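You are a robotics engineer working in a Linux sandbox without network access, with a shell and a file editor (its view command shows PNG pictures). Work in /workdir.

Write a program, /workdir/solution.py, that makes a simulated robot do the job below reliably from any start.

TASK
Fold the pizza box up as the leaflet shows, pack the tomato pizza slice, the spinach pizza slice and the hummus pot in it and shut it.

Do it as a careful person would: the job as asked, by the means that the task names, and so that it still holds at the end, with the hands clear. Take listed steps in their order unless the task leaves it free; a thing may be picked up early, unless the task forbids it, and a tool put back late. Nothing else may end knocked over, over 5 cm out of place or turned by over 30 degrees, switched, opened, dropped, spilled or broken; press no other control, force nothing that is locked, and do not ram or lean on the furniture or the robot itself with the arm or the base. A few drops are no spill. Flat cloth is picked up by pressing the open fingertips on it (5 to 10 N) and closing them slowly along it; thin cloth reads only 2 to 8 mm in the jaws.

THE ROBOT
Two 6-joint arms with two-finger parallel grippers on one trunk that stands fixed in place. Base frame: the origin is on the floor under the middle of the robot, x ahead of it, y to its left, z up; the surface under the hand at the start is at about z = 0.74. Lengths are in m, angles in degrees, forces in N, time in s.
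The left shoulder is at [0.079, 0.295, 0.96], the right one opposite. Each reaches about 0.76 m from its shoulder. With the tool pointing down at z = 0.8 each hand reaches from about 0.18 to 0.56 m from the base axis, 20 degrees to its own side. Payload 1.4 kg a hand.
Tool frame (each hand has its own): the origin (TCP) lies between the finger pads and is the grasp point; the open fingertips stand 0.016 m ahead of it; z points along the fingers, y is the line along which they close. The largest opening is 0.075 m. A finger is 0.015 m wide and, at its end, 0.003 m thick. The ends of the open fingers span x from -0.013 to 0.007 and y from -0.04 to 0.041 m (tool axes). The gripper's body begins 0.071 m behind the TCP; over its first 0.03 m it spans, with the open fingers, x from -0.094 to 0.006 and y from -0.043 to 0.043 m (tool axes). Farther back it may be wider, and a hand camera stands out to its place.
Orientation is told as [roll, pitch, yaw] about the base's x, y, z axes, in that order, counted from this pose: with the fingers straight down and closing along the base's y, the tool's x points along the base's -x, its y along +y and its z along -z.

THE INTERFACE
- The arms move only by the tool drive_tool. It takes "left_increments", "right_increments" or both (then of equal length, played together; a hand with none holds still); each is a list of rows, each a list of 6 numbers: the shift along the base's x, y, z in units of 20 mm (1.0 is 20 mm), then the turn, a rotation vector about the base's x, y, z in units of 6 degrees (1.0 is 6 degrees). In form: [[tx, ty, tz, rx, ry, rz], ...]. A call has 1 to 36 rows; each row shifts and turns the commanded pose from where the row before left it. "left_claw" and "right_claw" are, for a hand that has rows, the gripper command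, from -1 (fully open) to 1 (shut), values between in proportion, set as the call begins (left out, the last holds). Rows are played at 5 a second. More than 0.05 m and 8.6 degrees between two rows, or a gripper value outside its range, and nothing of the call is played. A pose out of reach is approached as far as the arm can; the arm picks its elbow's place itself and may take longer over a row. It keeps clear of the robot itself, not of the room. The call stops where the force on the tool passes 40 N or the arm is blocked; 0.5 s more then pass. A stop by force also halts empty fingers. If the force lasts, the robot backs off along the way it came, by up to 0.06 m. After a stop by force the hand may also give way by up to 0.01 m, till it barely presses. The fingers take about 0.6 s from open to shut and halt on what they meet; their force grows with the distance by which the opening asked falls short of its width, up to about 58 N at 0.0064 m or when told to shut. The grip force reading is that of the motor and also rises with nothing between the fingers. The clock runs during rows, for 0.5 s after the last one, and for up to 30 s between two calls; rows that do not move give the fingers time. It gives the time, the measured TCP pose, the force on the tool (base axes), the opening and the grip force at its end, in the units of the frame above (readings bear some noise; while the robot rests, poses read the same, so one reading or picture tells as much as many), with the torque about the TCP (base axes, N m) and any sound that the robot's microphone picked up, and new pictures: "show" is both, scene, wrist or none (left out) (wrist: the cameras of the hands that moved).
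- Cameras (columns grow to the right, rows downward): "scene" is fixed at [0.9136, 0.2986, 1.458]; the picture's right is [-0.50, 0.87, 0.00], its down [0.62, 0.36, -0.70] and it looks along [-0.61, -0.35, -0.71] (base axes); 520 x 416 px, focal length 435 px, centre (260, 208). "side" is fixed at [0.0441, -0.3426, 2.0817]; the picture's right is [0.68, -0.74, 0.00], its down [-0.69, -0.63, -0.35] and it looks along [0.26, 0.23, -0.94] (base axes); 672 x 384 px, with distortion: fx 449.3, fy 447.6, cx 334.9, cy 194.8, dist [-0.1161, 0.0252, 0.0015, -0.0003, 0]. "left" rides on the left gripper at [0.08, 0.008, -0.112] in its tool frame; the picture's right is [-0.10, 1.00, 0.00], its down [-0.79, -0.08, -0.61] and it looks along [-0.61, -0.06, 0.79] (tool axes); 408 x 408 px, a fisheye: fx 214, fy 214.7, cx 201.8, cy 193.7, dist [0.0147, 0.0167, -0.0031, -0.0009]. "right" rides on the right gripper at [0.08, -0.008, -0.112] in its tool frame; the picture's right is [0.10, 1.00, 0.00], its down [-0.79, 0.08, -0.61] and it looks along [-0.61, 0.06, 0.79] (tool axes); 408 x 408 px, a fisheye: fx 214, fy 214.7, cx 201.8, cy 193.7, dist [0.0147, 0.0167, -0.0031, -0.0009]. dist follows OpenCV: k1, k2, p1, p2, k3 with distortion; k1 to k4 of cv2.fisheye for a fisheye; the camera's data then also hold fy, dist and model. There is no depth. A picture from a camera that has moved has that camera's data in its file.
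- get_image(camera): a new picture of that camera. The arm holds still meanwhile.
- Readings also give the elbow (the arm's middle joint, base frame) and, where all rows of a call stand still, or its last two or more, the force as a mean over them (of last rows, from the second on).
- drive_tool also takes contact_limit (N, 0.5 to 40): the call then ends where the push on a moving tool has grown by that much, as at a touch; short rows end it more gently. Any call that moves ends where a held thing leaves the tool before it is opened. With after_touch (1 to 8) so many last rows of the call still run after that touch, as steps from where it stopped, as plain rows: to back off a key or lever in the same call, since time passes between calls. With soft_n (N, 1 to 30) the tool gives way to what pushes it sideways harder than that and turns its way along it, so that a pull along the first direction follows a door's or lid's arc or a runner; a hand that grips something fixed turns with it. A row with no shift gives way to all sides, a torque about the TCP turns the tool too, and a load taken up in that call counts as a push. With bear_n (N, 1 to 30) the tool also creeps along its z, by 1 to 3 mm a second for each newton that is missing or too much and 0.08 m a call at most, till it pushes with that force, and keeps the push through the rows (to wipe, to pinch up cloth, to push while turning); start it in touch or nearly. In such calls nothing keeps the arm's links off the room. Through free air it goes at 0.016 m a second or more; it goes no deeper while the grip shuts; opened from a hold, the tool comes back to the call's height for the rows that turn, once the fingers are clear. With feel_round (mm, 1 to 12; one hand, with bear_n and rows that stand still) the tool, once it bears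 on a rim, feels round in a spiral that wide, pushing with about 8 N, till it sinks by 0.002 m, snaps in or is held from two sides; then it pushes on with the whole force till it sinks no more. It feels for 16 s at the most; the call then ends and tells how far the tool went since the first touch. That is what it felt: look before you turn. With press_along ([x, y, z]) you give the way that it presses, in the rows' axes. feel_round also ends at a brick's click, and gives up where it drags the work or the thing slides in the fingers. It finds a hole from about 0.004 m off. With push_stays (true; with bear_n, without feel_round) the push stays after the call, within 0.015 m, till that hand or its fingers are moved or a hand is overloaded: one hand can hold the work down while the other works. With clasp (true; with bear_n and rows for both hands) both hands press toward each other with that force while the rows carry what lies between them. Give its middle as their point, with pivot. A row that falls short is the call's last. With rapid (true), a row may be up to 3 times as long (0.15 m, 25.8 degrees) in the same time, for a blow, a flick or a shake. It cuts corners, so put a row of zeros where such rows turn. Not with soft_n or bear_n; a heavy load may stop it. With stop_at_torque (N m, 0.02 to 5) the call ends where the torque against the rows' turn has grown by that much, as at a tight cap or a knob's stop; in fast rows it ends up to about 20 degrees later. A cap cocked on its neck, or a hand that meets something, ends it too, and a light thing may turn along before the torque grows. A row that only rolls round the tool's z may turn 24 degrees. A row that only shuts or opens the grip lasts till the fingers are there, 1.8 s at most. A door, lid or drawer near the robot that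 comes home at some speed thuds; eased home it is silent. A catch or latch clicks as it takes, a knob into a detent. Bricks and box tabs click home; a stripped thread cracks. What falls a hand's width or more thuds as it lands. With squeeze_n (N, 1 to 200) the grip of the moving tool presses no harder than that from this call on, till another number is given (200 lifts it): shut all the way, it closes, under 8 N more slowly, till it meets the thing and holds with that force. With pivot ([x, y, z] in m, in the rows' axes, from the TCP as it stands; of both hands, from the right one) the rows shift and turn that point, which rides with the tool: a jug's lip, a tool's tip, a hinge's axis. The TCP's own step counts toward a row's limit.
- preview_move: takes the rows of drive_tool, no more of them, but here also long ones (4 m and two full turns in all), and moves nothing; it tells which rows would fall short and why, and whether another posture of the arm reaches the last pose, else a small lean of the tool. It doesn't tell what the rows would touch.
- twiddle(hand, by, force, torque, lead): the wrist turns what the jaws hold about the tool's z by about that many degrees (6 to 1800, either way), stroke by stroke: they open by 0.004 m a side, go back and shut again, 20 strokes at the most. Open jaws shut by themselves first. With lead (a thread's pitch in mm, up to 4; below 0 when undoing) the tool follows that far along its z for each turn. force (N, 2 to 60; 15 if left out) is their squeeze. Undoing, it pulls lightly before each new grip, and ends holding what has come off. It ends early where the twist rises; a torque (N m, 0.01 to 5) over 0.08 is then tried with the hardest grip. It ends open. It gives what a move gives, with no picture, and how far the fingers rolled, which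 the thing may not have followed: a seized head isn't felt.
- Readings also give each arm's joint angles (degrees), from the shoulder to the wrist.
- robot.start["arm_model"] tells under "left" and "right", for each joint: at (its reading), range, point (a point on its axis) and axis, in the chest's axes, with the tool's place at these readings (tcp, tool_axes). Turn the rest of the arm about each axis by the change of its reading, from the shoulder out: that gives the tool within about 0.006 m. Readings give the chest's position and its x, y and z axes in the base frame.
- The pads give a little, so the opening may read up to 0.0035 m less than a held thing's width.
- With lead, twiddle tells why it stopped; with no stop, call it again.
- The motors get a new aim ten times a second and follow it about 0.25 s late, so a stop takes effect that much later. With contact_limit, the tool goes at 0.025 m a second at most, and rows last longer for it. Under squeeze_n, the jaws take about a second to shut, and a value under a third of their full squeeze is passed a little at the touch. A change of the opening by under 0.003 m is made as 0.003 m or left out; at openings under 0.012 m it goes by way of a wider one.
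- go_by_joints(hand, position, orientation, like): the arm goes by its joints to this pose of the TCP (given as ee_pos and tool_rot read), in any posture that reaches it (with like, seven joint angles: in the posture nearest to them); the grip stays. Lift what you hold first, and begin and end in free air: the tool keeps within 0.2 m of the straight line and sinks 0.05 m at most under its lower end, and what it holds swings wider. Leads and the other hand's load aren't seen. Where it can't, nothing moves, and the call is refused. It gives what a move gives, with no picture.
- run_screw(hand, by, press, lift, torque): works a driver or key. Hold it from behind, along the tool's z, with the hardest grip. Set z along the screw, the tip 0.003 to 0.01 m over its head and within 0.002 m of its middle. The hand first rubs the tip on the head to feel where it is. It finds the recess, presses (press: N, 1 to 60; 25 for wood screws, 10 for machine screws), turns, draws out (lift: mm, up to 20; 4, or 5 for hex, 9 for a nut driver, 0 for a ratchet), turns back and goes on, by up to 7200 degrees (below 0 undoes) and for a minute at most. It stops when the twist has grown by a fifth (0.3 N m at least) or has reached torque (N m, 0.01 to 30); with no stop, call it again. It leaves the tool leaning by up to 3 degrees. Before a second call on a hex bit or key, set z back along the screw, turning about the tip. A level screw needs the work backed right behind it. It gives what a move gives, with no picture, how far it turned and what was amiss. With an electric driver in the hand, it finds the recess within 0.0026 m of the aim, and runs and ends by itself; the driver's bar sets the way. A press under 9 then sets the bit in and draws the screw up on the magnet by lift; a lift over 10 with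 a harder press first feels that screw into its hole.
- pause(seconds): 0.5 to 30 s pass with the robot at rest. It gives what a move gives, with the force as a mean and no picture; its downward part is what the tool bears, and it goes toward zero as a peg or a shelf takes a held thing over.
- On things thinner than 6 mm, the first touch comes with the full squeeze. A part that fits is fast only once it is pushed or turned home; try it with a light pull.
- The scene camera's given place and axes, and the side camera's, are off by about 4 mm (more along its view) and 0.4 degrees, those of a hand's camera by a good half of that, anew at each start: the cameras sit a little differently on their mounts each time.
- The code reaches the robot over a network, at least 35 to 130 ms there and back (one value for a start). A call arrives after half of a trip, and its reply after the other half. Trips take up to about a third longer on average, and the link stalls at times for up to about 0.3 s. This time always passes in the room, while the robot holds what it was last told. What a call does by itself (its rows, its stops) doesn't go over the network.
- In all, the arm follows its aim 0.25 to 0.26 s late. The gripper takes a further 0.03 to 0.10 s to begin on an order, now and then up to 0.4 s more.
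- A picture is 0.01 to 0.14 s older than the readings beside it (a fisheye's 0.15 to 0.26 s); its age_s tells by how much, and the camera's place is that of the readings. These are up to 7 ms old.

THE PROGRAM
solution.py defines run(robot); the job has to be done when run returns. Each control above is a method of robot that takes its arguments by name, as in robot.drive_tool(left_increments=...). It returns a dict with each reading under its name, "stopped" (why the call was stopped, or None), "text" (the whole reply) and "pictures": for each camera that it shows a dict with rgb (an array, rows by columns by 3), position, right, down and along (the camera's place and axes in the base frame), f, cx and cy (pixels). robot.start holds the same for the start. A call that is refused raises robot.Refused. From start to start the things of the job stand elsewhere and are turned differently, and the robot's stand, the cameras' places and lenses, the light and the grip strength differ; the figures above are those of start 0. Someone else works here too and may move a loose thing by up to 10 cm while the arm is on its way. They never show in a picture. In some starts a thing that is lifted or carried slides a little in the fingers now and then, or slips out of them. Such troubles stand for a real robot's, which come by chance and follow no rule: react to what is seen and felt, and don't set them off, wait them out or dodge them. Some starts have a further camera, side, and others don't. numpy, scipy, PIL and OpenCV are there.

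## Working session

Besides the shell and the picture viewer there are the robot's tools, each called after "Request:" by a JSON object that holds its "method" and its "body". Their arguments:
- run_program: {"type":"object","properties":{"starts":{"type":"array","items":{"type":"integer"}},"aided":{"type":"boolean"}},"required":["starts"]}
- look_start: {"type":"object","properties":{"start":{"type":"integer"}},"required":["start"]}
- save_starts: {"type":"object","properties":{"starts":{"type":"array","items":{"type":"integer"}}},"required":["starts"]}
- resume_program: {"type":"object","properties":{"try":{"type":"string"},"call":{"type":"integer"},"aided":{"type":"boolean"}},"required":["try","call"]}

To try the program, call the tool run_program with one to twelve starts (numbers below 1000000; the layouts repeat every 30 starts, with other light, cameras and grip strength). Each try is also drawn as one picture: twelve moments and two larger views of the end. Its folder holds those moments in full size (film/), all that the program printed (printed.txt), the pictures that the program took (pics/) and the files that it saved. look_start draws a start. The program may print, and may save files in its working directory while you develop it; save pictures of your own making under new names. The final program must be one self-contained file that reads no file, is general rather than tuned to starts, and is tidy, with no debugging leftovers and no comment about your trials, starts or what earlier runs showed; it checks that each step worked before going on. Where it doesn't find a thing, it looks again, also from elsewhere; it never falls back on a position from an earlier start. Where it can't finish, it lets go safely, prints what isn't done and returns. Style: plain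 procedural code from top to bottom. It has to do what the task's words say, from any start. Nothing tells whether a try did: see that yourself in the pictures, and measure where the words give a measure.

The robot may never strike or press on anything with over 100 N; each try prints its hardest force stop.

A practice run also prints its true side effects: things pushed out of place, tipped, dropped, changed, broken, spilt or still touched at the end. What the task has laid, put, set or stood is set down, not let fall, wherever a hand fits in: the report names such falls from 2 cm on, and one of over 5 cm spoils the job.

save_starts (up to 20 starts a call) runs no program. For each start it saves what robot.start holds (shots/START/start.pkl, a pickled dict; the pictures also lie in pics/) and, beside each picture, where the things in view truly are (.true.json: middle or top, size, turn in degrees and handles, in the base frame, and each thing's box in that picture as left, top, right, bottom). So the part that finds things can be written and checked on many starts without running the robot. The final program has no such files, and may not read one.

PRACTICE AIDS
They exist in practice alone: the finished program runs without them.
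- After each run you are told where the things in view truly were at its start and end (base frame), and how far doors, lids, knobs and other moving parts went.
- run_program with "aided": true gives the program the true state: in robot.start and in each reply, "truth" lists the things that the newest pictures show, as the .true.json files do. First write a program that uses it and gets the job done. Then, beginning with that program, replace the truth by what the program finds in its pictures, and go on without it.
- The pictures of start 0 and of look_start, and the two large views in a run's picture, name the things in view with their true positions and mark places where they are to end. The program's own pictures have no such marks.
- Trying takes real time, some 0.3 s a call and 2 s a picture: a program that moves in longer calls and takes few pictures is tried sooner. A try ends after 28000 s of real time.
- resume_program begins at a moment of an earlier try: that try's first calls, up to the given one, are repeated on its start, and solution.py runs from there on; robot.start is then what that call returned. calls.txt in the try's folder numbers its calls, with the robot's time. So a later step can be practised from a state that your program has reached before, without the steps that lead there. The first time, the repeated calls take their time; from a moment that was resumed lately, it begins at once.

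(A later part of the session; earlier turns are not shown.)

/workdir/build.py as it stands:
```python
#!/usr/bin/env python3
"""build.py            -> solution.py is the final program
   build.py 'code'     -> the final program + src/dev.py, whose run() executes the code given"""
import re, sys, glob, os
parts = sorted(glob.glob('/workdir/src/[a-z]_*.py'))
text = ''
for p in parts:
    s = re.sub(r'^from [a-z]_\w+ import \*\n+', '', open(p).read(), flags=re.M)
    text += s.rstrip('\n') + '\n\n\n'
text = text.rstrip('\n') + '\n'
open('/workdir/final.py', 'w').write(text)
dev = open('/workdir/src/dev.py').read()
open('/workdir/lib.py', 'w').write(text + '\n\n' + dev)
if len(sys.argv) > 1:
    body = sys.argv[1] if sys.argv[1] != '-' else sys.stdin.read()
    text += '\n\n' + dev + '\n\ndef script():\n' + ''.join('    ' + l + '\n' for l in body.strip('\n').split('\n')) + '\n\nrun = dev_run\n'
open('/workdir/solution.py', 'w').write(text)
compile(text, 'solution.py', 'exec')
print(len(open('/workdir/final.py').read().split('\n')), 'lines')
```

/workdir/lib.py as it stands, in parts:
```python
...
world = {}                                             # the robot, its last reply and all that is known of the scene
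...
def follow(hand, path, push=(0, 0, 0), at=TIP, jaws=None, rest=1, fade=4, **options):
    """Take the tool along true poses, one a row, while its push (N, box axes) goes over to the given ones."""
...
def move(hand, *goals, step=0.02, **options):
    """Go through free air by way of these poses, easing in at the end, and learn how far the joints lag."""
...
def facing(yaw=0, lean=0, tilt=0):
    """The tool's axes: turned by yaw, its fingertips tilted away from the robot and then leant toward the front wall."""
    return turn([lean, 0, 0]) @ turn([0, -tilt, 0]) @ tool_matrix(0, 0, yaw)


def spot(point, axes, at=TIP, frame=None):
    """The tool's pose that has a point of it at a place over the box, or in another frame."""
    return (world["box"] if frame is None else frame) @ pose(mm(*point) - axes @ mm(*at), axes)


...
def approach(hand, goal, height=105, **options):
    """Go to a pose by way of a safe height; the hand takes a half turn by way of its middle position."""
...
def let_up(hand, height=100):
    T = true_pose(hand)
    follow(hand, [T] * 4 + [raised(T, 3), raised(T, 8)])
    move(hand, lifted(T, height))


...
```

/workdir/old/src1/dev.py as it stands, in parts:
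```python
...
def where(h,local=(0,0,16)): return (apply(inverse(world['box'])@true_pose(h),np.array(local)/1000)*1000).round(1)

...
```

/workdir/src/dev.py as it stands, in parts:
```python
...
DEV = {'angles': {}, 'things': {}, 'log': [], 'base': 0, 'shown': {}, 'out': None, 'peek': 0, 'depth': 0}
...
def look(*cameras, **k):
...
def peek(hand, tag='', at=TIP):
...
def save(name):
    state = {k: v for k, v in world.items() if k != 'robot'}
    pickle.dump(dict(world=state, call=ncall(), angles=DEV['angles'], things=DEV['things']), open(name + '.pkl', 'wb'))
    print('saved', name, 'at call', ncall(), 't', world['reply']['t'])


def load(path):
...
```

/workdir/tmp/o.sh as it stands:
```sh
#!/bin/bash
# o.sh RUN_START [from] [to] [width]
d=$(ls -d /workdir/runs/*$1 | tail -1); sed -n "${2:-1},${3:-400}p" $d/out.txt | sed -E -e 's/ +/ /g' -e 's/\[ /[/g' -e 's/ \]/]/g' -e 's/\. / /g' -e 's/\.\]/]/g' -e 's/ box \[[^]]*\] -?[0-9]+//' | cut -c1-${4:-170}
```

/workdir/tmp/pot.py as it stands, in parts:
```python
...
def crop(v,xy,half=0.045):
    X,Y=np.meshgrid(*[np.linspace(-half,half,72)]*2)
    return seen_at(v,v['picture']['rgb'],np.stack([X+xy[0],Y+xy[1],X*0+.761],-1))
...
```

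```bash
cd /workdir && for k in 20 1 18 7; do echo "== $k"; tmp/o.sh 114_start$k 1 3000 200 | sed -n '/> shut_lid/,$p' | cut -c1-150 | sed -n '/lever/,/saved/p' | head -26 | grep -v "^ *\[7[0-9] "; done
```

```text
== 20
 lever 26.8185604331453 86.69170016944501 71.98940317208226 102.21816278821267
 [69 107 4] want [64.7 79.7] l at [-0.1 63.4 78.5] F [-0.2 -3.9 -0.2] w 0.0/28 {flap: 107}
 r at [3.1 -20 79.9] F [-0.1 3.9 -3.3] w 75.0/0 
 r at [2.8 -17.8 76.1] F [-0.1 3.5 -3.2] w 75.0/0 
 r at [3.1 -16 74] F [-0.2 3.2 -3.4] w 74.9/0 
 r at [2.7 -14.4 70.4] F [-0.2 3.1 -3.4] w 75.0/0 
 [80 107 4] want [67.6 51.6] l at [-1 66.1 49.9] F [-0.1 -2.7 0.9] w 0.0/28 {lid: 85, flap: 107}
 r at [2.9 -12.6 67.3] F [-0.2 3.1 -3.4] w 75.0/0 
 [80 105 5] want [68.5 51.6] l at [-0.5 66.7 51.2] F [-0.1 -2.6 1] w 0.0/28 
 r at [2.6 -12.2 67.6] F [-0.2 3.1 -5] w 75.0/0 
 [80 95 5] want [73.2 51.8] l at [0.3 70.3 52.9] F [-0.2 -2.4 0.1] w 0.0/28 {flap: 100}
 r at [2.6 -12.2 67.7] F [-0.2 2.8 -5] w 75.0/0 
 ease l at [-0.6 69.3 52.7] F [-0.1 -1.2 0.1] w 0.0/28 
 ease l at [-0.5 69.2 52.7] F [0 0 0] w 0.0/29 
 left off r at [3 -13.7 65.9] F [0 0 -5] w 75.0/0 {flap: 91}
 press 5 r at [2.9 -11.8 57.1] F [-0 0.5 -5] w 75.0/0 {lid: 93, flap: 87}
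 press 6 r at [3 -10.4 53.8] F [-0 0.5 -6] w 75.0/0 {back: 89}
 look#69 left,right,scene,side 0.98 corr [1 -4 -1] [-3 -1 3] err [4 -1] 0.4 OFF {nbe: 85/89, flap: 69/85, fbe: 85/89}
saved 12_shut_lid at call 826 t 1562.5
== 1
 lever 29.14124520558473 87.84389915408947 70.74140601184149 101.77539012945616
 [69 107 4] want [64.8 77.7] l at [-1.7 62.9 75.1] F [0.1 -3.2 0.3] w 0.0/41 {flap: 106}
 r at [-0.1 -20.7 79] F [-0.1 3 -3.1] w 74.5/0 
 r at [-0 -18.7 76.4] F [-0.1 2.8 -3.3] w 74.5/0 
 r at [-0.1 -17.9 73.6] F [-0.1 2.8 -3.5] w 74.5/0 
 (box [363 -56] -1) [76 107 4] want [67.1 58.2] l at [0 66 56.6] F [0.1 -2.2 0.9] w 0.0/41 {back: 87, lid: 81, flap: 102}
 r at [-0.5 -15.9 69.4] F [-0.1 2.8 -3.5] w 74.5/0 
 r at [0.1 -15.1 67.3] F [-0.1 2.9 -3.6] w 74.5/0 
 r at [-0.5 -14.7 67.1] F [-0.1 2.9 -5.1] w 74.5/0 
 r at [-0.7 -13.9 66.1] F [-0.1 2.2 -4.9] w 74.5/0 
 ease l at [-0 69.5 53.2] F [-0 -0.9 -0] w 0.0/40 
 ease l at [-0.2 69.2 53.2] F [0 0 0] w 0.0/40 
 left off r at [-0.4 -15.2 65.4] F [0 0 -5] w 74.5/1 {flap: 91}
 press 5 r at [-0.8 -12.8 63.2] F [0 0.5 -5] w 74.5/0 
 press 6 r at [-1.1 -10.5 60.3] F [0 0.5 -6] w 74.5/0 {back: 90, lid: 86}
 look#71 left,right,scene,side 0.97 corr [-1 -1 1] [2 -0 -0] err [3 -0] 0.1 {back: 87} OFF {fw: 84/88, flap: 99/91}
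saved 11_shut_lid at call 774 t 1453.1
 lever 22.0 88.11210586827367 70.38715410108425 81.27341030040407
 [68 107 4] want [64.2 85] l at [1.7 62.6 85.9] F [-0.1 -1.4 0.1] w 0.0/42 
 r at [7.2 1.4 104.2] F [0 0.6 -3.7] w 74.5/0 
== 18
 lever 27.944045796642868 87.16121086274535 69.23124585812133 103.2620008063488
 [66 107 4] want [63.6 84.4] l at [1.5 62.5 84.6] F [-0.2 -4.9 -0.5] w 0.0/44 {flap: 105}
 r at [-1.8 -23.2 81.8] F [-0 4.2 -3.2] w 75.0/0 
 r at [-1.7 -20.5 79.3] F [0 3.8 -3.4] w 75.0/0 
 r at [-1.7 -17.3 75.6] F [0 3.4 -3.4] w 75.0/0 
 r at [-2 -16.1 71.3] F [0.1 3.1 -3.5] w 75.0/0 
 r at [-1.8 -14.1 68.3] F [0.1 3 -3.6] w 75.0/0 
 r at [-1.9 -13.9 65.7] F [0.1 2.6 -4.8] w 75.0/0 
 r at [-1.2 -14.5 65.9] F [0.1 1.8 -4.7] w 75.0/0 
 ease l at [0 69.9 52.5] F [-0.3 -1.3 -0.1] w 0.0/44 
 ease l at [0.6 70.7 52.7] F [0 0 0] w 0.0/44 
 left off r at [-0.9 -15.5 65.2] F [0 0 -5] w 75.0/0 {lid: 85, flap: 91}
 press 5 r at [-1.5 -13.9 63.3] F [-0 0.5 -5] w 75.0/0 
 press 6 r at [-1.6 -11.6 60.9] F [-0 0.5 -6] w 75.0/0 {back: 89}
 look#73 left,right,scene,side 0.95 corr [0 -6 -2] [-2 -2 1] err [2 0] 0.4 {back: 87} OFF {flap: 61/92}
saved 11_shut_lid at call 913 t 1689.8
 lever 22.0 87.91666916325963 75.06958858866963 88.23253700840795
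 r at [1.9 17.8 106.2] F [0.3 1.9 -3.6] w 74.4/0 
== 7
 lever 22.0 87.63778930620673 72.95716374764123 98.88851928078797
 (box [365 -34] 5) [71 107 4] want [65.4 79.6] l at [0.2 63.5 81.6] F [-0.3 -7 -1.1] w 0.0/40 {back: 88, flap: 121}
 r at [-5.7 -15.6 77.3] F [0 6 -2.6] w 75.0/0 
 r at [-6 -12.1 74.4] F [0.1 5.5 -2.6] w 75.0/1 
 r at [-5.7 -11 71.6] F [0.2 4.9 -2.7] w 74.7/0 
 r at [-5.9 -9.3 68.4] F [0.2 4.6 -2.8] w 74.7/0 
 [81 107 4] want [68.2 51.6] l at [1.4 64.9 54.2] F [-0.3 -5.9 0.3] w 0.0/40 {lid: 84, flap: 125}
 r at [-5.8 -8 65.7] F [0.3 4.5 -3] w 74.7/0 
 [81 105 5] want [69 51.6] l at [1.4 66 53.1] F [-0.4 -5.5 0.5] w 0.0/41 
 r at [-5.6 -7.6 65.4] F [0.4 4.1 -4.5] w 75.0/0 
 [81 95 5] want [72.9 51.7] l at [1.1 67.8 53.2] F [-0.5 -4.8 0] w 0.0/41 {flap: 119}
 r at [-5.6 -7.7 65.3] F [0.5 3.4 -4.6] w 75.0/0 
 ease l at [1 67.6 52.8] F [-0.2 -2.4 0] w 0.0/40 
 ease l at [1.3 71.5 49.5] F [0 0 0] w 0.0/40 {lid: 87, flap: 107}
 (box [364 -31] 5) left off r at [-5.3 -8.5 60.2] F [0 0 -5] w 75.0/0 {lid: 89, flap: 90}
 press 5 r at [-5.3 -8 52.9] F [0 0.5 -5] w 75.0/0 {lid: 95, flap: 85}
 press 6 r at [-5.2 -5.6 52.4] F [0 0.5 -6] w 75.0/0 {back: 90, lid: 92}
 look#105 left,right,scene,side 0.97 corr [0 -3 -1] [-0 2 -0] err [4 1] 0.8 {back: 87, flap: 88} OFF {nbe: 83/89, flap: 72/88, fbe: 82/89}
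saved 12_shut_lid at call 1248 t 2260.2
```

```bash
cd /workdir && ls runs/114_start0/ | head -50; ls runs/114_start0/pics | tail -30; cat tmp/show.py
```

```text
01_survey.pkl
02_raise_near_side.pkl
03_raise_far_side.pkl
04_fold_ears.pkl
05_fold_front.pkl
06_raise_lid_parts.pkl
07_stand_back.pkl
08_pack_next.pkl
09_pack_next.pkl
10_pack_next.pkl
11_pack_next.pkl
12_shut_lid.pkl
13_shut_lid.pkl
14_shut_lid.pkl
15_shut_lid.pkl
calls.txt
drive.pkl
film
film.png
food.pkl
log.pkl
out.txt
pics
printed.txt
solution.py
878_right.json
878_right.png
879_scene.json
879_scene.png
880_side.json
880_side.png
882_left.json
882_left.png
885_right.json
885_right.png
899_left.json
899_left.png
915_left.json
915_left.png
942_left.json
942_left.png
943_right.json
943_right.png
944_scene.json
944_scene.png
945_side.json
945_side.png
947_left.json
947_left.png
950_right.json
950_right.png
964_left.json
964_left.png
980_left.json
980_left.png
"""show.py RUN k1 k2 ... : pictures of logged looks with the fitted (green) and true (red) edges"""
import sys; sys.path.insert(0,'/workdir')
from lib import *
from PIL import Image
def draw(v, box, angles, true=None, scale=2):
    im=cv2.resize(v['picture']['rgb'],None,fx=scale,fy=scale,interpolation=cv2.INTER_CUBIC).copy()
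    for A,col in ((true,(255,0,0)),(angles,(0,255,0))):
        if A is None: continue
        _,_,px,_,_,bare=visible_edges(dict({'table':0},**v),placed_panels(box,A),EDGES)
        for p in px: cv2.circle(im,tuple(((p+.5)*scale-.5).round().astype(int).tolist()),1,col,-1)
    return im
def sheet(ims, cols=3, size=420):
    W=Image.new('RGB',(size*min(cols,len(ims)),size*((len(ims)+cols-1)//cols)))
    for k,i in enumerate(ims):
        i=Image.fromarray(i); i.thumbnail((size,size),Image.LANCZOS); W.paste(i,(size*(k%cols),size*(k//cols)))
    W.save('/workdir/tmp/m.png')
if __name__=='__main__':
    ims=[]
    for a in sys.argv[1:]:
        if '_' in a: L=pickle.load(open(f'/workdir/runs/{a}/log.pkl','rb')); continue
        l=L[int(a)]
        for v in l['views']: ims.append(draw(v,l['box'],l['angles'],{**l['angles'],**l['true_angles']}))
    sheet(ims)
```

```bash
cd /workdir && cat src/c_arm.py
```

```text
from b_track import *


# ---------------------------------------------------------------- the arms

HANDS = ("left", "right")
OTHER = dict(zip(HANDS, HANDS[::-1]))
JOINTS = [0, 1, 3, 4, 5, 6]
STIFFNESS = np.array([80.0, 80, 80, 10, 10, 10])       # N m per radian
FLEX = np.array([0.03, 0.035, 0.065, 0.065, 0.1, 0])   # the share of a joint's give that its reading misses
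MOST_LEAD = 15.0                                       # degrees by which a joint's command may lead
MOST_GAP = (0.106, 0.135)                              # m at the tool, under a weak and a strong push; more counts as blocked
STRETCHED, BENT, STEADY = 24.0, 42.0, 60.0             # degrees: the straightest elbow to reach, to grasp and not to tremble
TIP = (0, 0, 16)                                       # mm: between the fingertips, in the tool's frame
WIDEST = 75.0                                          # mm
TABLE = 0.74
SHORTFALL = re.compile(r"out of reach.*\(row (\d+): (.*); short by ([\d.]+) m and ([\d.]+) degrees")

world = {}                                             # the robot, its last reply and all that is known of the scene


class Halted(Exception):
    """A move ended against something, or what the hand worked on was not as it should be."""


class NotDone(Exception):
    """A step could not be finished."""


def start_arms(robot):
    reply = robot.start
    world.update(robot=robot, reply=reply, heard="")
    for hand in HANDS:
        model = reply["arm_model"][hand]
        chest = pose(reply["chest position"], np.array(reply["chest axes"]).T)
        u, _, vt = np.linalg.svd(chest[:3, :3] @ np.array(model["tool_axes"]).T)
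        world[hand] = {
            "points": apply(chest, np.array(model["point"])[JOINTS]),
            "axes": np.array([unit(chest[:3, :3] @ model["axis"][k]) for k in JOINTS]),
            "at": np.array(model["at"])[JOINTS], "range": np.array(model["range"])[JOINTS],
            "tool": pose(apply(chest, model["tcp"]), u @ vt),
            "command": read_pose(reply, hand), "adrift": False,
            "offset": np.zeros(6),                     # true joint angles less those read
            "lag": np.array([[0.33, 1.05, 0.45, 0.55, 0.75, 0.45],           # command less reading, turning up
                             [-0.37, -1.25, -0.85, -0.47, -0.8, -0.6]]),      # and turning down
            "push": np.zeros(6),                       # force and torque that the tool is asked to exert
        }
        world[hand]["range"][2, 0] = STRETCHED


def forward(hand, joints):
    """The tool's pose at these joint angles, and its Jacobian."""
    arm = world[hand]
    T, points, axes = np.eye(4), [], []
    for point, axis, angle in zip(arm["points"], arm["axes"], joints - arm["at"]):
        points.append(apply(T, point))
        axes.append(T[:3, :3] @ axis)
        T = T @ about(point, axis * angle)
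    T = T @ arm["tool"]
    return T, np.hstack([np.cross(axes, T[:3, 3] - points), axes]).T


def pose_error(goal, T):
    return np.r_[goal[:3, 3] - T[:3, 3], cv2.Rodrigues(goal[:3, :3] @ T[:3, :3].T)[0].ravel()]


def solve(hand, goal, joints):
    """Joint angles for a tool pose, from a guess near by, and whether they meet it."""
    for _ in range(25):
        T, J = forward(hand, joints)
        error = pose_error(goal, T)
        if np.abs(error).max() < 2e-5:
            return joints, True
        step = np.degrees(np.linalg.solve(J.T @ J + 1e-6 * np.eye(6), J.T @ error))
        joints = joints + step / max(1.0, np.abs(step).max() / 25)
    return joints, False


def reach_for(hand, goal, joints):
    """Joint angles for the next pose of a path; at the end of its reach, the tool leans rather than falls short."""
    limits = world[hand]["range"] + world[hand]["offset"][:, None] + [2, -2]
    found, met = solve(hand, goal, joints)
    if met and np.array_equal(found, np.clip(found, *limits.T)):
        return found
    weight = np.repeat([1, 0.04], 3)
    for _ in range(8):
        T, J = forward(hand, joints)
        error = pose_error(goal, T) * weight
        bounds = np.radians(limits.T - joints)
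        joints = joints + 0.7 * np.degrees(lsq_linear(J * weight[:, None], error, bounds, "bvls").x)
    if np.linalg.norm(error) > 0.015:
        raise Halted("a pose is out of reach")
    return joints


def posture(hand, goal):
    """The joint readings at a pose; far out of range where it can't be reached."""
    arm = world[hand]
    way = goal[:3, 3] - arm["points"][0]
    heading = np.degrees(np.arctan2(way[1], way[0])) * np.sign(arm["axes"][0][2])
    joints, met = solve(hand, goal, np.array([heading, 45.0, 90, 45, 90, 0]))
    return (joints - arm["offset"] + 180) % 360 - 180 if met else arm["range"][:, 0] - 90


def joint_room(hand, goal, elbow=STRETCHED):
    """By how many degrees the joints stay within their ranges at a pose; below zero where it is out of reach."""
    joints, limits = posture(hand, goal), world[hand]["range"]
    return min(*(joints - limits[:, 0]), *(limits[:, 1] - joints), joints[2] - elbow)


def read_joints(hand):
    reply = world["reply"]
    return solve(hand, read_pose(reply, hand), np.array(reply[hand + "_joint angles"])[JOINTS])[0]


def give(hand, joints, push):
    """How far each joint's command has to lead for the tool to push with this force and torque."""
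    J = forward(hand, joints)[1]
    lead = J.T @ push / STIFFNESS
    gap = np.linalg.norm(J[:3] @ lead) + 1e-9
    most = np.interp(np.linalg.norm(push[:3]) * min(1, MOST_GAP[1] / gap), (20, 24), MOST_GAP)
    return np.degrees(lead) / max(1.0, np.degrees(np.abs(lead).max()) / MOST_LEAD, gap / most)


def lag(hand, way=0):
    """By how much the command has to lead for each joint to turn up (1), turn down (-1) or rest (0)."""
    up, down = world[hand]["lag"]
    return (up + down + way * (up - down)) / 2


def true_joints(hand):
    joints = read_joints(hand) + world[hand]["offset"]
    return joints - FLEX * give(hand, joints, world[hand]["push"])


def true_pose(hand):
    return forward(hand, true_joints(hand))[0]


def correct(hand, T, joints):
    """Learn the joints' offsets from where the tool is found to be at these angles."""
    world[hand]["offset"] = world[hand]["offset"] + solve(hand, T, joints)[0] - joints


def opening(hand):
    return world["reply"][hand + "_opening"] * 1000


def wrench(T, at, force):
    """Force and torque about the TCP, for a force in the box's axes at a point of the tool (mm), and a torque if given."""
    load = (np.r_[force, 0, 0, 0][:6].reshape(2, 3) @ world["box"][:3, :3].T).ravel()
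    return load + np.r_[0, 0, 0, np.cross(T[:3, :3] @ mm(*at), load[:3])]


def between(a, b, step, turn_step=4.0):
    """Poses from after a up to b, evenly spaced."""
    shift, spin = b[:3, 3] - a[:3, 3], turn_vector(b[:3, :3] @ a[:3, :3].T)
    count = int(max(1, np.ceil(np.linalg.norm(shift) / step), np.ceil(np.linalg.norm(spin) / turn_step)))
    return [pose(a[:3, 3] + shift * k / count, turn(spin * k / count) @ a[:3, :3]) for k in range(1, count + 1)]


def command_pose(hand, joints):
    limits = world[hand]["range"]
    return forward(hand, np.clip(joints, limits[:, 0] + 1.5, limits[:, 1] - 1.5))[0]


def commands_for(hand, path, pushes):
    """Commands that make the soft, rubbing joints follow a path of true poses and exert the given pushes."""
    arm = world[hand]
    joints = [true_joints(hand)]
    for goal in path:
        joints.append(reach_for(hand, goal, joints[-1]))
    joints = np.array(joints)
    loads = [(1 + FLEX) * give(hand, q, push) for q, push in zip(joints, [arm["push"]] + pushes)]
    steps = np.diff(joints, axis=0)
    aims, lead = [], np.zeros(6)
    for k in range(len(steps)):
        ahead = steps[k:k + 3].sum(0) if k + 1 < len(steps) else steps[max(0, k - 2):].sum(0)
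        lead = np.where(np.abs(ahead) > 0.06, np.sign(ahead), lead * 0.7)
        if k == 0:
            aims.append(joints[0] + lag(hand, 0.8 * lead) + loads[0])
        aims.append(joints[k + 1] + lag(hand, lead) + loads[k + 1])
    arm["push"] = pushes[-1]
    return [command_pose(hand, q - arm["offset"]) for q in aims], joints


def fell_short(hand, reply, poses):
    """After a row that the arm could not reach, note what is commanded now. Gives the poses left, moved off what was in the way."""
    row, reason, far, angle = SHORTFALL.search(reply["text"]).groups()
    a, b = poses[int(row) - 1:int(row) + 1]
    step = pose_error(b, a)
    sizes = np.array([np.linalg.norm(step[:3]) * 1000, np.degrees(np.linalg.norm(step[3:]))])
    share = np.clip(1 - sizes @ [float(far) * 1000, float(angle)] / (sizes @ sizes + 1e-9), 0, 1)
    world[hand].update(command=pose(a[:3, 3] + share * step[:3], turn(share * np.degrees(step[3:])) @ a[:3, :3]), adrift=True)
    if "other arm" in reason:
        away = unit((true_pose(hand) - true_pose(OTHER[hand]))[:3, 3] * [1, 1, 0])
    else:
        away = np.array([1.0, 0, 0]) if "body" in reason else unit(world[hand]["points"][1] - b[:3, 3])
    return [pose(0.005 * away) @ T for T in poses[int(row):]]


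def play(hand, poses, jaws=None, **options):
    """Send commanded poses to a hand. Gives whether all were played; a push that is only held up is no reason to halt."""
    arm, shortfalls = world[hand], 0
    bearing = arm["push"].any() or np.linalg.norm(arm["command"][:3, 3] - world["reply"][hand + "_ee_pos"]) > 0.03
    if jaws is not None:
        options[hand + "_claw"] = float(np.clip(1 - 2 * jaws / WIDEST, -1, 1))
    while poses:
        path = [arm["command"]]
        for goal in poses:
            path += between(path[-1], goal, 0.045, 8.0)
        steps = [pose_error(b, a) for a, b in zip(path, path[1:37])]
        options[hand + "_increments"] = [np.r_[step[:3] / 0.02, np.degrees(step[3:]) / 6].round(5).tolist() for step in steps]
        arm["command"], poses = path[len(steps)], path[37:]
        reply = world["reply"] = world["robot"].drive_tool(**options)
        world["heard"] += " ".join(line for line in reply["text"].split("\n") if line.startswith("heard"))
        if reply["stopped"]:
            pushes = {one: world[one]["push"] for one in HANDS}
            for one in HANDS:
                world[one].update(command=read_pose(reply, one), push=np.zeros(6), adrift=False)
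            if pushes[OTHER[hand]].any():
                lean_on(OTHER[hand], pushes[OTHER[hand]])
            if "left the tool" in reply["stopped"] or "blocked" in reply["stopped"] and bearing:
                return False
            raise Halted(reply["stopped"])
        if SHORTFALL.search(reply["text"]):
            poses, shortfalls = fell_short(hand, reply, path), shortfalls + 1
            if shortfalls > 6:
                raise Halted("a pose was out of reach")
    return True


def restart_command(hand):
    """Make the commanded pose known again after the arm has fallen short of it."""
    reply = world["reply"]
    world["reply"] = world["robot"].go_by_joints(hand=hand, position=reply[hand + "_ee_pos"], orientation=reply[hand + "_tool_rot"],
                                                 like=reply[hand + "_joint angles"])
    world[hand].update(command=read_pose(reply, hand), push=np.zeros(6), adrift=False)


def lean_on(hand, push):
    """Exert a force and torque from where the tool stands."""
    arm = world[hand]
    for _ in range(3):
        joints, arm["push"] = true_joints(hand), push
        if play(hand, [command_pose(hand, joints - arm["offset"] + lag(hand) + (1 + FLEX) * give(hand, joints, push))] * 2):
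            return
    raise Halted("a push could not be kept up")


def follow(hand, path, push=(0, 0, 0), at=TIP, jaws=None, rest=1, fade=4, **options):
    """Take the tool along true poses, one a row, while its push (N, box axes) goes over to the given ones."""
    arm = world[hand]
    forces = np.broadcast_to(np.asarray(push, float), (len(path), np.shape(push)[-1]))
    for _ in range(4):
        shares = np.minimum(1, np.arange(1, len(path) + 1) / min(len(path), fade))
        pushes = [arm["push"] * (1 - share) + share * wrench(T, at, force) for T, force, share in zip(path, forces, shares)]
        commands, joints = commands_for(hand, path, pushes)
        if play(hand, commands + commands[-1:] * rest, jaws, **options):
            return joints
        here = true_pose(hand)
        nearest = np.argmin([np.linalg.norm(pose_error(T, here) * [1, 1, 1, 0.1, 0.1, 0.1]) for T in path])
        left = np.minimum(np.arange(nearest, max(len(path), nearest + 3)), len(path) - 1)
        path, forces = [path[k] for k in left], forces[left]
    raise Halted("the move was cut short again and again")


def stay(hand, rows, push=(0, 0, 0), **options):
    follow(hand, [true_pose(hand)] * rows, push, **options)


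def move(hand, *goals, step=0.02, **options):
    """Go through free air by way of these poses, easing in at the end, and learn how far the joints lag."""
    arm, path = world[hand], [true_pose(hand)]
    for goal in goals:
        if len(path) == 1 or np.abs(pose_error(goal, path[-1])).max() > 1e-4:
            path += between(path[-1], goal, step, 5.0)
    last = pose_error(path[-1], path[-2])
    ending = [pose(path[-1][:3, 3] - last[:3] * f, turn(-np.degrees(last[3:]) * f) @ path[-1][:3, :3]) for f in (0.45, 0.15, 0)]
    joints = follow(hand, path[1:-1] + ending, **options)
    if len(joints) > 4 and joints[-4:, 2].min() > BENT + 12 and "push" not in options and not arm["adrift"]:
        reached = read_joints(hand)
        lead, last = solve(hand, arm["command"], reached)[0] - reached, joints[-1] - joints[-4]
        for j in np.where((np.abs(last) > 0.4) & (np.abs(last) < 5))[0]:
            way = int(last[j] < 0)
            if abs(lead[j] - arm["lag"][way, j]) < 1.0:
                arm["lag"][way, j] += 0.3 * np.clip(lead[j] - arm["lag"][way, j], -0.5, 0.5)


def settle(hand, goal, within=1.2):
    """Nudge the tool till it is within so many mm of its goal; a joint that has hardly any way to go is left alone."""
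    arm = world[hand]
    weight = np.array([1000, 1000, 700, 60, 60, 40.0])
    for _ in range(5):
        joints = read_joints(hand)
        T, J = forward(hand, joints + arm["offset"])
        error = pose_error(goal, T) * weight
        if np.linalg.norm(error[:3]) < within and np.linalg.norm(error[3:]) < 1.5:
            break
        used = np.ones(6, bool)
        while True:
            step = np.zeros(6)
            step[used] = np.degrees(np.linalg.lstsq(J[:, used] * weight[:, None], error, rcond=0.002)[0])
            size = np.where(used, np.abs(step), np.inf)
            if size.min() > 0.2 or used.sum() == 2:
                break
            used[size.argmin()] = False
        aims = [joints + f * step + lag(hand, g * np.sign(step)) for f, g in ((0, 0.6), (0.6, 0.9), (1, 0.95))]
        play(hand, [command_pose(hand, q) for q in aims])


def steer(hand, path, pushes, at=TIP, extra=(0, 0, 0), gain=0.5, **options):
    """Follow a short stretch in touch with the work. Gives the push to add on the next one, to make up what it fell short."""
    pushes = np.array(pushes, float)
    pushes[..., :3] += extra
    follow(hand, path, pushes, at, **options)
    T, J = forward(hand, true_joints(hand))
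    J = J[:3] + np.cross(J[3:].T, T[:3, :3] @ mm(*at)).T
    short = apply(path[-1], mm(*at)) - apply(T, mm(*at))
    more = np.clip(gain * np.linalg.solve(J @ (J / STIFFNESS).T, short) @ world["box"][:3, :3], -1.5, 1.5)
    world[hand]["push"] = world[hand]["push"] + wrench(T, at, more)
    return extra + more


# Poses over the box are given in mm in its frame.

def facing(yaw=0, lean=0, tilt=0):
    """The tool's axes: turned by yaw, its fingertips tilted away from the robot and then leant toward the front wall."""
    return turn([lean, 0, 0]) @ turn([0, -tilt, 0]) @ tool_matrix(0, 0, yaw)


def spot(point, axes, at=TIP, frame=None):
    """The tool's pose that has a point of it at a place over the box, or in another frame."""
    return (world["box"] if frame is None else frame) @ pose(mm(*point) - axes @ mm(*at), axes)


def where(hand, at=TIP):
    return apply(inverse(world["box"]) @ true_pose(hand), mm(*at)) * 1000


def raised(T, height):
    return pose(mm(0, 0, height)) @ T


def lifted(T, height):
    """The pose, raised if need be till the fingertips are so many mm over the table."""
    return raised(T, max(0, height - (apply(T, mm(*TIP))[2] - TABLE) * 1000))


def approach(hand, goal, height=105, **options):
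    """Go to a pose by way of a safe height; the hand takes a half turn by way of its middle position."""
    way = [lifted(true_pose(hand), height), lifted(goal, height), goal]
    if world[hand]["adrift"]:
        move(hand, way[0])
        restart_command(hand)
    if way[0][:3, 0] @ goal[:3, 0] < cosd(150):
        way.insert(1, pose((way[0] + way[1])[:3, 3] / 2 - mm(40, 0, 0), facing()))
    move(hand, *way, step=0.03, **options)


def stretches(way, rows):
    """The rows of numbers that lead evenly from each line of a table to the next."""
    way = np.array(way, float)
    return [np.linspace(a, b, rows + 1)[1:] for a, b in zip(way, way[1:])]
```

```bash
cd /workdir && cat src/e_place.py; cat tmp/all.txt
```

```text
from d_see import *


# ---------------------------------------------------------------- holding the box and sliding it to where it can be worked on

TRUNK = 0.187                                          # m: the least x for any part of a hand; more when it bears down
FOLLOWS = 0.8                                          # the share of a drag under the fingertips that the blank goes along


def press_down(hand, u, v, axes, press, jaws=0):
    """Set the fingertips on a flat part of the box and bear down on it."""
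    approach(hand, spot((u, v, 95), axes), jaws=jaws, squeeze_n=200)
    look(hand)
    move(hand, spot((u, v, 15), axes))
    settle(hand, spot((u, v, 15), axes), 2)
    move(hand, spot((u, v, 4.5), axes), step=0.004, push=(0, 0, 0))
    follow(hand, [spot((u, v, 4.5), axes)] * 4, (0, 0, -press / 2))
    brace(hand, (0, 0, -press))
    if np.linalg.norm(where(hand) - (u, v, 4)) > 20:
        raise Halted("the hand did not come down on the box")


def brace(hand, force):
    lean_on(hand, wrench(true_pose(hand), TIP, force))


def let_up(hand, height=100):
    T = true_pose(hand)
    follow(hand, [T] * 4 + [raised(T, 3), raised(T, 8)])
    move(hand, lifted(T, height))


def park(hand, **options):
    goal = over_table(0.3, 0.25 if hand == "left" else -0.28, 0.98, 15)
    if np.linalg.norm(true_pose(hand)[:3, 3] - goal[:3, 3]) > 0.02:
        approach(hand, goal, 225 if world["angles"]["back"] > 20 else 130, **options)


def hand_points(jaws):
    """Points on the outside of a hand, in the tool's frame."""
    side = np.array([(7, jaws / 2 + 3, 16), (7, jaws / 2 + 24, -55), (7, 43, -100), (-94, 43, -100), (-94, 43, -65), (-8, jaws / 2 + 3, 16)])
    face = np.linspace(side[[0, 5]], [(-14, jaws / 2 + 24, -55), (-38, jaws / 2 + 22, -55)], 6)
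    camera = [(x, 20, z) for x in (66, 94) for z in (-98, -126)] + [(50, 5, -135), (25, 5, -155)]
    points = np.vstack([*np.linspace(side, np.roll(side, 1, 0), 6, endpoint=False), *face, camera, (-44, 40, -170), (-44, 45, -220)])
    return np.vstack([points, points * [1, -1, 1]]) / 1000


def trunk_gap(points):
    return 1000 * (points[points[:, 2] < 0.88, 0].min(initial=1) - TRUNK)


def clearance(things, points):
    """How many mm these points keep from the other things and from the wall."""
    return 1000 * min(things.query(points, distance_upper_bound=0.05)[0].min(), 0.05, points[:, 1].min() - world["wall"])


# For each stage: the best place for the box (x, y, heading), a point of it that the table has to bear,
# and the hands' hardest poses there (hand, fingertips, yaw, lean, tilt, jaws).
STATIONS = {
    "start": ((0.38, -0.135, 8), (-104, 0), [
        ("right", (-114, 0, 0), 90, 0, 0, 50), ("right", (-110, 0, 20), 90, 0, -42, 50), ("right", (-117, -35, 5), 90, 28, 0, 75),
        ("left", (0, 60, 3), 0, -35, 12, 0), ("left", (0, 60, 95), 0, -35, 12, 0)]),
    "sides": ((0.38, -0.135, 8), (-60, 50), [
        ("right", (121, 0, 0), -90, 0, 0, 64), ("right", (121, 0, 40), -90, 0, 0, 64),
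        ("right", (0, 166, 0), 0, 0, 0, 62), ("right", (0, 166, 40), 0, 0, 0, 62),
        ("right", (118, -35, 5), 90, 28, 0, 75), ("right", (-91, 0, 30), 90, 0, 0, 40), ("left", (-45, 50, 3), 0, -35, 0, 0)]),
    "ears": ((0.38, -0.135, 8), (-50, 0), [
        ("right", (88, 122, 31), -75, 0, 0, 50), ("right", (88, 122, 70), -75, 0, 0, 50), ("right", (100, -122, 70), 90, 0, 0, 50),
        ("right", (-92, -111, 31), -90, 0, 0, 50), ("right", (-100, 111, 31), 90, 0, 0, 50), ("right", (77, 36, 31), 72, 0, 0, 0),
        ("left", (55, 172, 3), 0, -42, 0, 0)]),
    "front": ((0.38, -0.135, 8), (-45, 80), [
        ("left", (-10, 197, 2), 0, -30, 0, 0), ("left", (-10, 130, 5), 0, 27, 15, 0), ("left", (-10, 104, 35), 0, -40, 15, 75),
        ("left", (-10, 68, 25), 0, 0, 15, 36), ("left", (-10, 78, 100), 0, 0, 15, 36), ("left", (-10, 110, 105), 0, 5, 15, 36),
        ("right", (0, 78, 95), 90, 8, 0, 60), ("right", (-10, -35, 3), 0, 17, 0, 0)]),
    "near wing": ((0.38, -0.05, 6), (-104, -220), [
        ("right", (-105, -220, 18), 90, 0, -42, 42), ("right", (-107, -220, 0), 90, 0, 0, 42), ("right", (-107, -220, 95), 90, 0, 0, 42)]),
    "lid": ((0.38, -0.05, 6), (-75, -220), [
        ("right", (112, -220, 0), 90, 0, 0, 54), ("right", (112, -220, 40), 90, 0, 0, 54),
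        ("right", (0, -309, 0), 0, 0, 0, 75), ("right", (-105, -187, 5), 90, 12, 0, 75), ("right", (-54, -304, 80), 0, 15, 30, 66),
        ("right", (-20, -57, 215), 0, -22, 30, 0), ("right", (-20, -210, 160), 0, -52, 30, 0),
        ("left", (0, -58, 3), 0, -20, 0, 0), ("left", (0, -58, 95), 0, -20, 0, 0), ("left", (0, -10, 3), 0, -27, 8, 0)]),
    "pack": ((0.38, -0.05, 6), (-70, 0), [
        ("left", (-27, -37, 5), 0, 0, 21, 55), ("left", (-27, -37, 75), 0, 0, 7, 55), ("left", (53, -4, 5), 0, 0, 23, 60),
        ("left", (53, -4, 75), 0, 0, 23, 60)]),
    "shut": ((0.38, -0.05, 6), (-70, 0), [
        ("right", (0, -272, 205), 0, 15, 0, 0), ("right", (0, -246, 87), 0, 26, 0, 0), ("right", (0, -138, 90), 0, 45, 0, 75),
        ("right", (0, -38, 48), 0, 10, 0, 75), ("left", (0, 110, 38), 0, -33, 8, 0), ("left", (0, 70, 70), 0, -20, 8, 0)]),
}


def station_cost(stage, box, things, enough):
    """How ill a place for the box suits a stage: too near to things, the wall or the table's edge, or out of reach."""
    _, borne, poses = STATIONS[stage]
    edges, now = box_points(box), box_points(world["box"])
    way = np.vstack([box_points(T) for T in between(world["box"], box, 0.015, 5)])
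    short = [3 * (10 - clearance(things, edges)), 4 * (min(6, clearance(things, now)) - clearance(things, way)),
             1000 * (edges[:, 0].max() - world["far limit"]), 12 - 1000 * (apply(box, mm(*borne, 0))[0] - world["near edge"])]
    cost = (np.maximum(0, short) ** 2).sum() / 2
    for hand, point, yaw, lean, tilt, jaws in poses:
        if cost < enough:
            T = spot(point, facing(yaw, lean, tilt), frame=box)
            points = apply(T, hand_points(jaws))
            cost += max(0, 2.5 * (10 - clearance(things, points)), 30 * (point[2] < 4) - trunk_gap(points)) ** 2 / 2
            cost += min(100, max(0, 4 - joint_room(hand, T)) ** 2 + max(0, STEADY - posture(hand, T)[2]) ** 2 / 20)
    return cost


def room_needed(stage, box):
    """A search tree of the points that the box and the hands take up at a stage."""
    hands = [apply(spot(point, facing(*axes), frame=box), hand_points(jaws)) for _, point, *axes, jaws in STATIONS[stage][2]]
    return cKDTree(np.vstack([box_points(T) for T in between(world["box"], box, 0.015, 5)] + hands))


def choose_station(stage, things):
    """The place for the box that suits a stage best, and its cost; where it stands, unless another is clearly better."""
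    best, scale = STATIONS[stage][0], (0.025, 0.035, 7)
    spins = np.arange(-6, 5) * 4.0 if wall_stands() else heading(world["box"]) - best[2]
    steps = np.stack(np.meshgrid(np.arange(-6, 10) * 0.01, np.arange(-12, 10) * 0.0125, spins), -1).reshape(-1, 3)
    chosen = world["box"]
    steps = np.vstack([steps, np.r_[chosen[:2, 3], heading(chosen)] - best])
    costs = ((steps / scale)[:, :2 + wall_stands()] ** 2).sum(1)
    least = 0.8 * costs[-1] + station_cost(stage, chosen, things, np.inf) - 3
    for k in np.argsort(costs):
        if costs[k] < least:
            x, y, angle = best + steps[k]
            box = pose([x, y, TABLE], turn([0, 0, angle]))
            cost = costs[k] + station_cost(stage, box, things, least - costs[k])
            if cost < least:
                chosen, least = box, cost
    return chosen, least


def wall_stands():
    return world["angles"]["near side"] > 70


def carry_box(goal):
    """Pinch the near side wall and take the box to another place."""
    def at(z):
        return spot((-91.5 - 36 * cosd(world["angles"]["near side"]), 0, z), facing(90))

    approach("right", at(90), jaws=40, squeeze_n=200)
    look("right")
    move("right", at(31), step=0.01)
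    settle("right", at(30), 2)
    follow("right", [at(30)] * 5, jaws=0, squeeze_n=40)
    grip = inverse(world["box"]) @ true_pose("right")
    try:
        follow("right", [T @ grip for T in between(world["box"], goal, 0.008, 2.5)])
        settle("right", goal @ grip, 2)
    finally:
        world["box"] = level(true_pose("right") @ inverse(grip))
    stay("right", 3, jaws=40, squeeze_n=200)
    move("right", lifted(true_pose("right"), 110))
    look("right", *world["cameras"], shift=0.008)


def slide_blank(goal):
    """Slide the flat blank along under the fingertips; it follows them only in part, and does not turn."""
    press_down("right", -20, -25, facing(0, 0, 12), 8)
    T, way = true_pose("right"), (goal - world["box"])[:3, 3]
    follow("right", between(T, pose(way / FOLLOWS) @ T, 0.003), 3.3 * unit(way) @ world["box"][:3, :3] - [0, 0, 8], fade=1)
    world["box"] = level(pose((true_pose("right") - T)[:3, 3] * FOLLOWS) @ world["box"])
    let_up("right", 130)
    look("right", *world["cameras"], shift=0.005 + 0.3 * np.linalg.norm(way))


def place_box(stage):
    for _ in range(5):
        goal, cost = choose_station(stage, obstacles())
        if cost > 40 and make_room(stage, cost):
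            continue
        if np.linalg.norm(pose_error(goal, world["box"]) * [1, 1, 1, 0.2, 0.2, 0.2]) < 0.008:
            break
        park("left")
        (carry_box if wall_stands() else slide_blank)(goal)
try:
    survey()
    until_done(raise_near_side, SIDES[:1], "near side")
    until_done(raise_far_side, SIDES[1:], "far side")
    until_done(fold_ears, EARS, "ears")
    until_done(fold_front, ("front", "top", "inner"), "front")
    until_done(raise_lid_parts, (*WINGS, "flap"), "lid parts")
    until_done(stand_back, ("back", "lid", "flap"), "back")
    until_done(pack_next, (), "pack", 12)
    print(food_truth())
    until_done(shut_lid, ("back", "lid", "flap"), "lid")
    print("ALL DONE", food_truth())
except NotDone as e:
    print("NOT DONE", e)
clear_hands()
```

```bash
cd /workdir && sed -n 1,243p src/dev.py | grep -n "def \|DEV\[" | head -50; ./build.py - <<'EOF'
load('114_start0/12_shut_lid')
DEV['peek']=2
axes=facing(0,-20,10)
approach("left", spot((0,50,100),axes), jaws=0, squeeze_n=200)
look("left")
T=spot((0,50,68),axes)
move("left", T, step=0.008)
peek("left","over")
for press in (1,2,3,4,5,6,8):
    T=spot((0,50,where("left")[2]),axes)
    follow("left",[T]*4,(0,0,-press))
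    peek("left",f"press {press}")
let_up("left",120)
peek("left","off")
look("left","right",*world["cameras"],shift=0.01)
EOF
```

```text
11:def print(*a, **k):
12:    builtins.print(' ' * DEV['depth'] + ' '.join(str(x) for x in a).replace('np.float64', ''), file=DEV['out'] or sys.stdout, flush=True)
15:def abbr(k):
19:def take_truth(reply):
22:            DEV['angles'][TRUE[t['name']]] = t['now']
24:            DEV['things'][t['name']] = t
27:def true_box():
28:    b = DEV['things'].get('pizza box')
33:    def __init__(self, robot):
36:    def __getattr__(self, name):
37:        def call(**k):
62:def ncall():
63:    return DEV['base'] + DEV['robot']._n - 1
66:def changes():
68:    for k, v in DEV['angles'].items():
69:        if abs(v - DEV['shown'].get(k, 0)) > 1.9:
70:            DEV['shown'][k] = v
75:def slim(view):
79:def fat(v):
83:def box_error():
88:    t = DEV['things']['pizza box']
95:def look(*cameras, **k):
98:    DEV['given'] = []
102:        print(f"look#{len(DEV['log'])} {','.join(cameras)} {world['share']:.2f} {e}")
103:        DEV['log'].append(dict(views=DEV['given'][:len(cameras)], given=DEV['given'], prior=prior, box=world['box'], angles=dict(world['angles']), true_box=true_box(),
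104:                               true_angles=dict(DEV['angles']), things=copy.deepcopy(DEV['things']), call=ncall(), kw=k))
106:    off = {abbr(n): f"{world['angles'][n]:.0f}/{v:.0f}" for n, v in DEV['angles'].items() if abs(world['angles'][n] - v) > 4 and n not in ('top', 'inner')}
107:    bend = DEV['angles'].get('top', 0) + DEV['angles'].get('inner', 0)
108:    if DEV['angles'] and abs(bend - front_bend()) > 4:
111:    seen = changes() if DEV['angles'] else str({abbr(n): round(v) for n, v in world['angles'].items() if abs(v - prior['angles'][n]) > 2 or n in prior['doubts']}).replace("'", '')
112:    print(f"look#{len(DEV['log'])} {','.join(cameras)} {world['share']:.2f} corr {corr} {box_error()} {seen}", 'OFF ' + str(off).replace("'", '') if off else '')
113:    DEV['log'].append(dict(views=[slim(v) for v in views], given=DEV['given'], prior=prior, box=world['box'], angles=dict(world['angles']), true_box=true_box(),
114:                           true_angles=dict(DEV['angles']), things=copy.deepcopy(DEV['things']), call=ncall(), kw=k))
121:def choose_station(stage, things):
131:def take_view(camera, *a, **k):
140:def find_food(name, views, near=None, reach=0.34):
144:    def spy(*a):
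152:    t = DEV['things'].get(name)
160:def food_truth():
164:        t = DEV['things'].get(n)
171:def peek(hand, tag='', at=TIP):
172:    if DEV['peek']:
173:        world['robot'].get_image(camera='scene' if DEV['peek'] > 1 else hand)
178:        DEV['was'] = B
182:def save(name):
184:    pickle.dump(dict(world=state, call=ncall(), angles=DEV['angles'], things=DEV['things']), open(name + '.pkl', 'wb'))
188:def load(path):
202:def traced(f, keep):
204:    def g(*a, **k):
207:        DEV['depth'] += 1
2367 lines
```

Request:
{"method": "resume_program", "body": {"try": "114_start0", "call": 761, "aided": true}}

```text
start 0: the program ran to its end; ended at 1442 s after 25 calls; force stops 0; side effects: none; picture: runs/115_start0/film.png
truly, at the start (base frame, m): pizza box middle [0.342, -0.09, 0.741], turned 169.0 degrees; tomato pizza slice middle [0.26, 0.268, 0.748], turned 170.0 degrees; pizza box inside top [0.342, -0.092, 0.743], turned 169.0 degrees; spinach pizza slice middle [0.411, 0.136, 0.748], turned -100.0 degrees; hummus pot middle [0.58, 0.241, 0.75], turned 59.0 degrees; pan support middle [0.359, 0.294, 0.781], turned 90.0 degrees; pan support middle [0.403, 0.294, 0.781], turned 90.0 degrees; pan support middle [0.447, 0.294, 0.781], turned 90.0 degrees; pizza box right side middle [0.228, -0.068, 0.741], turned to 0.0 degrees (shut 90.0, open 0.0); drying block middle [0.425, 0.308, 0.752], turned -90.0 degrees; pizza box right front ear middle [0.249, 0.037, 0.741], turned to -0.0 degrees (shut 90.0, open 0.0); pan support middle [0.491, 0.294, 0.781], turned 90.0 degrees; pizza box right back ear middle [0.208, -0.172, 0.741], turned to 0.0 degrees (shut 90.0, open 0.0); pizza box front wall middle [0.363, 0.014, 0.741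], turned to -0.0 degrees (shut 90.0, open 0.0); pizza box back wall middle [0.322, -0.195, 0.741], turned to -0.0 degrees (shut 90.0, open 0.0); pizza box wall top middle [0.368, 0.041, 0.741], turned to -0.0 degrees (shut 90.0, open 0.0)
truly, at the end (base frame, m): pizza box middle [0.358, -0.049, 0.741], turned -174.0 degrees; pizza box lid flap middle [0.351, 0.02, 0.793], turned to 91.5 degrees (shut 90.0, open 0.0); pizza box wall top middle [0.35, 0.029, 0.79], turned to 93.4 degrees (shut 90.0, open 0.0); pizza box lid middle [0.358, -0.058, 0.802], turned to 84.7 degrees (shut 90.0, open 0.0); pizza box inner wall middle [0.35, 0.025, 0.766], turned to 85.7 degrees (shut 90.0, open 0.0); pizza box front wall middle [0.349, 0.032, 0.766], turned to 89.4 degrees (shut 90.0, open 0.0); pizza box right front ear middle [0.288, 0.023, 0.766], turned to 89.6 degrees (shut 90.0, open 0.0); pizza box right lid wing middle [0.272, -0.06, 0.784], turned to 93.3 degrees (shut 90.0, open 0.0); pizza box left lid wing middle [0.444, -0.043, 0.784], turned to 89.9 degrees (shut 90.0, open 0.0); pizza box right side middle [0.266, -0.058, 0.766], turned to 89.6 degrees (shut 90.0, open 0.0); pizza box left side middle [0.449, -0.04, 0.766], turned to 89.6 degrees (shut 90.0, open 0.0); pizza box back wall middle [0.366, -0.132, 0.766], turned to 86.7 degrees (shut 90.0, open 0.0); pizza box right back ear middle [0.302, -0.134, 0.766], turned to 89.4 degrees (shut 90.0, open 0.0); pan support middle [0.359, 0.294, 0.781], turned 90.0 degrees; pan support middle [0.403, 0.294, 0.781], turned 90.0 degrees; pan support middle [0.447, 0.294, 0.781], turned 90.0 degrees
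truly, parts that move: pizza box right side turns from 90 (shut) to 0 (open) degrees: 0 at the start, 0 to 153.5 on the way, 89.6 at the end; pizza box right front ear turns from 90 (shut) to 0 (open) degrees: -0 at the start, -53.1 to 161 on the way, 89.6 at the end; pizza box right back ear turns from 90 (shut) to 0 (open) degrees: 0 at the start, -53.1 to 160.5 on the way, 89.4 at the end; pizza box front wall turns from 90 (shut) to 0 (open) degrees: -0 at the start, -4.4 to 90.6 on the way, 89.4 at the end; pizza box back wall turns from 90 (shut) to 0 (open) degrees: -0 at the start, -1.3 to 90.5 on the way, 86.7 at the end; pizza box wall top turns from 90 (shut) to 0 (open) degrees: -0 at the start, -3.9 to 98.9 on the way, 93.4 at the end; pizza box lid turns from 90 (shut) to 0 (open) degrees: 0 at the start, -0.5 to 86.4 on the way, 84.7 at the end; pizza box right lid wing turns from 90 (shut) to 0 (open) degrees: 0 at the start, 0 to 164.6 on the way, 93.3 at the end
```

```bash
cd /workdir && cat runs/115_start0/out.txt | cut -c1-170; ls runs/115_start0/pics
```

```text
look#0 left 0.82 corr [ 1. -0.  1.] box [0.358, -0.049] 6 err [ 1. -2.] -0.0  OFF {back: 82/87, flap: 67/92}
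(box [358. -49.] 6) over l at [-0.7 49.5 72.4] F [0. 0. 0.] w 0.0/39 
press 1 l at [ 0.9 50.2 73.1] F [ 0.  0. -1.] w 0.0/39 
press 2 l at [-0.6 49.1 73.1] F [ 0.  0. -2.] w 0.0/40 
press 3 l at [ 0.7 50.2 73.3] F [ 0.  0. -3.] w 0.0/39 
press 4 l at [ 0.8 50.1 73.2] F [ 0.  0. -4.] w 0.0/39 
press 5 l at [ 0.4 49.9 72.8] F [ 0.  0. -5.] w 0.0/39 
press 6 l at [ 0.3 49.9 72.7] F [ 0.  0. -6.] w 0.0/39 
press 8 l at [ 0.9 51.  71. ] F [ 0.  0. -8.] w 0.0/39 
off l at [  2.6  51.3 119.7] F [0. 0. 0.] w 0.0/39 
look#1 left,right,scene,side 0.96 corr [-2. -1. -3.] [-0. -0.  1.] box [0.358, -0.049] 6 err [ 0. -1.] -0.0  OFF {flap: 75/92}
end: call 786 t 1441.3 real 17 s cpu 3 s
821_side.json
821_side.png
823_left.json
823_left.png
825_scene.json
825_scene.png
827_scene.json
827_scene.png
829_scene.json
829_scene.png
831_scene.json
831_scene.png
833_scene.json
833_scene.png
835_scene.json
835_scene.png
837_scene.json
837_scene.png
839_scene.json
839_scene.png
842_scene.json
842_scene.png
843_left.json
843_left.png
844_right.json
844_right.png
845_scene.json
845_scene.png
846_side.json
846_side.png
```

```bash
cd /workdir && python3 -c "
from PIL import Image
import glob
fs=['runs/115_start0/pics/823_left.png','runs/115_start0/pics/843_left.png','runs/115_start0/pics/844_right.png','runs/115_start0/pics/845_scene.png']
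W=Image.new('RGB',(1100,1000))
for k,f in enumerate(fs):
    i=Image.open(f); 
    if 'scene' in f: i=i.crop((100,100,350,330))
    i=i.resize((550,500),Image.LANCZOS); W.paste(i,(550*(k%2),500*(k//2)))
W.save('tmp/m.png')"
```

```text
(no output)
```

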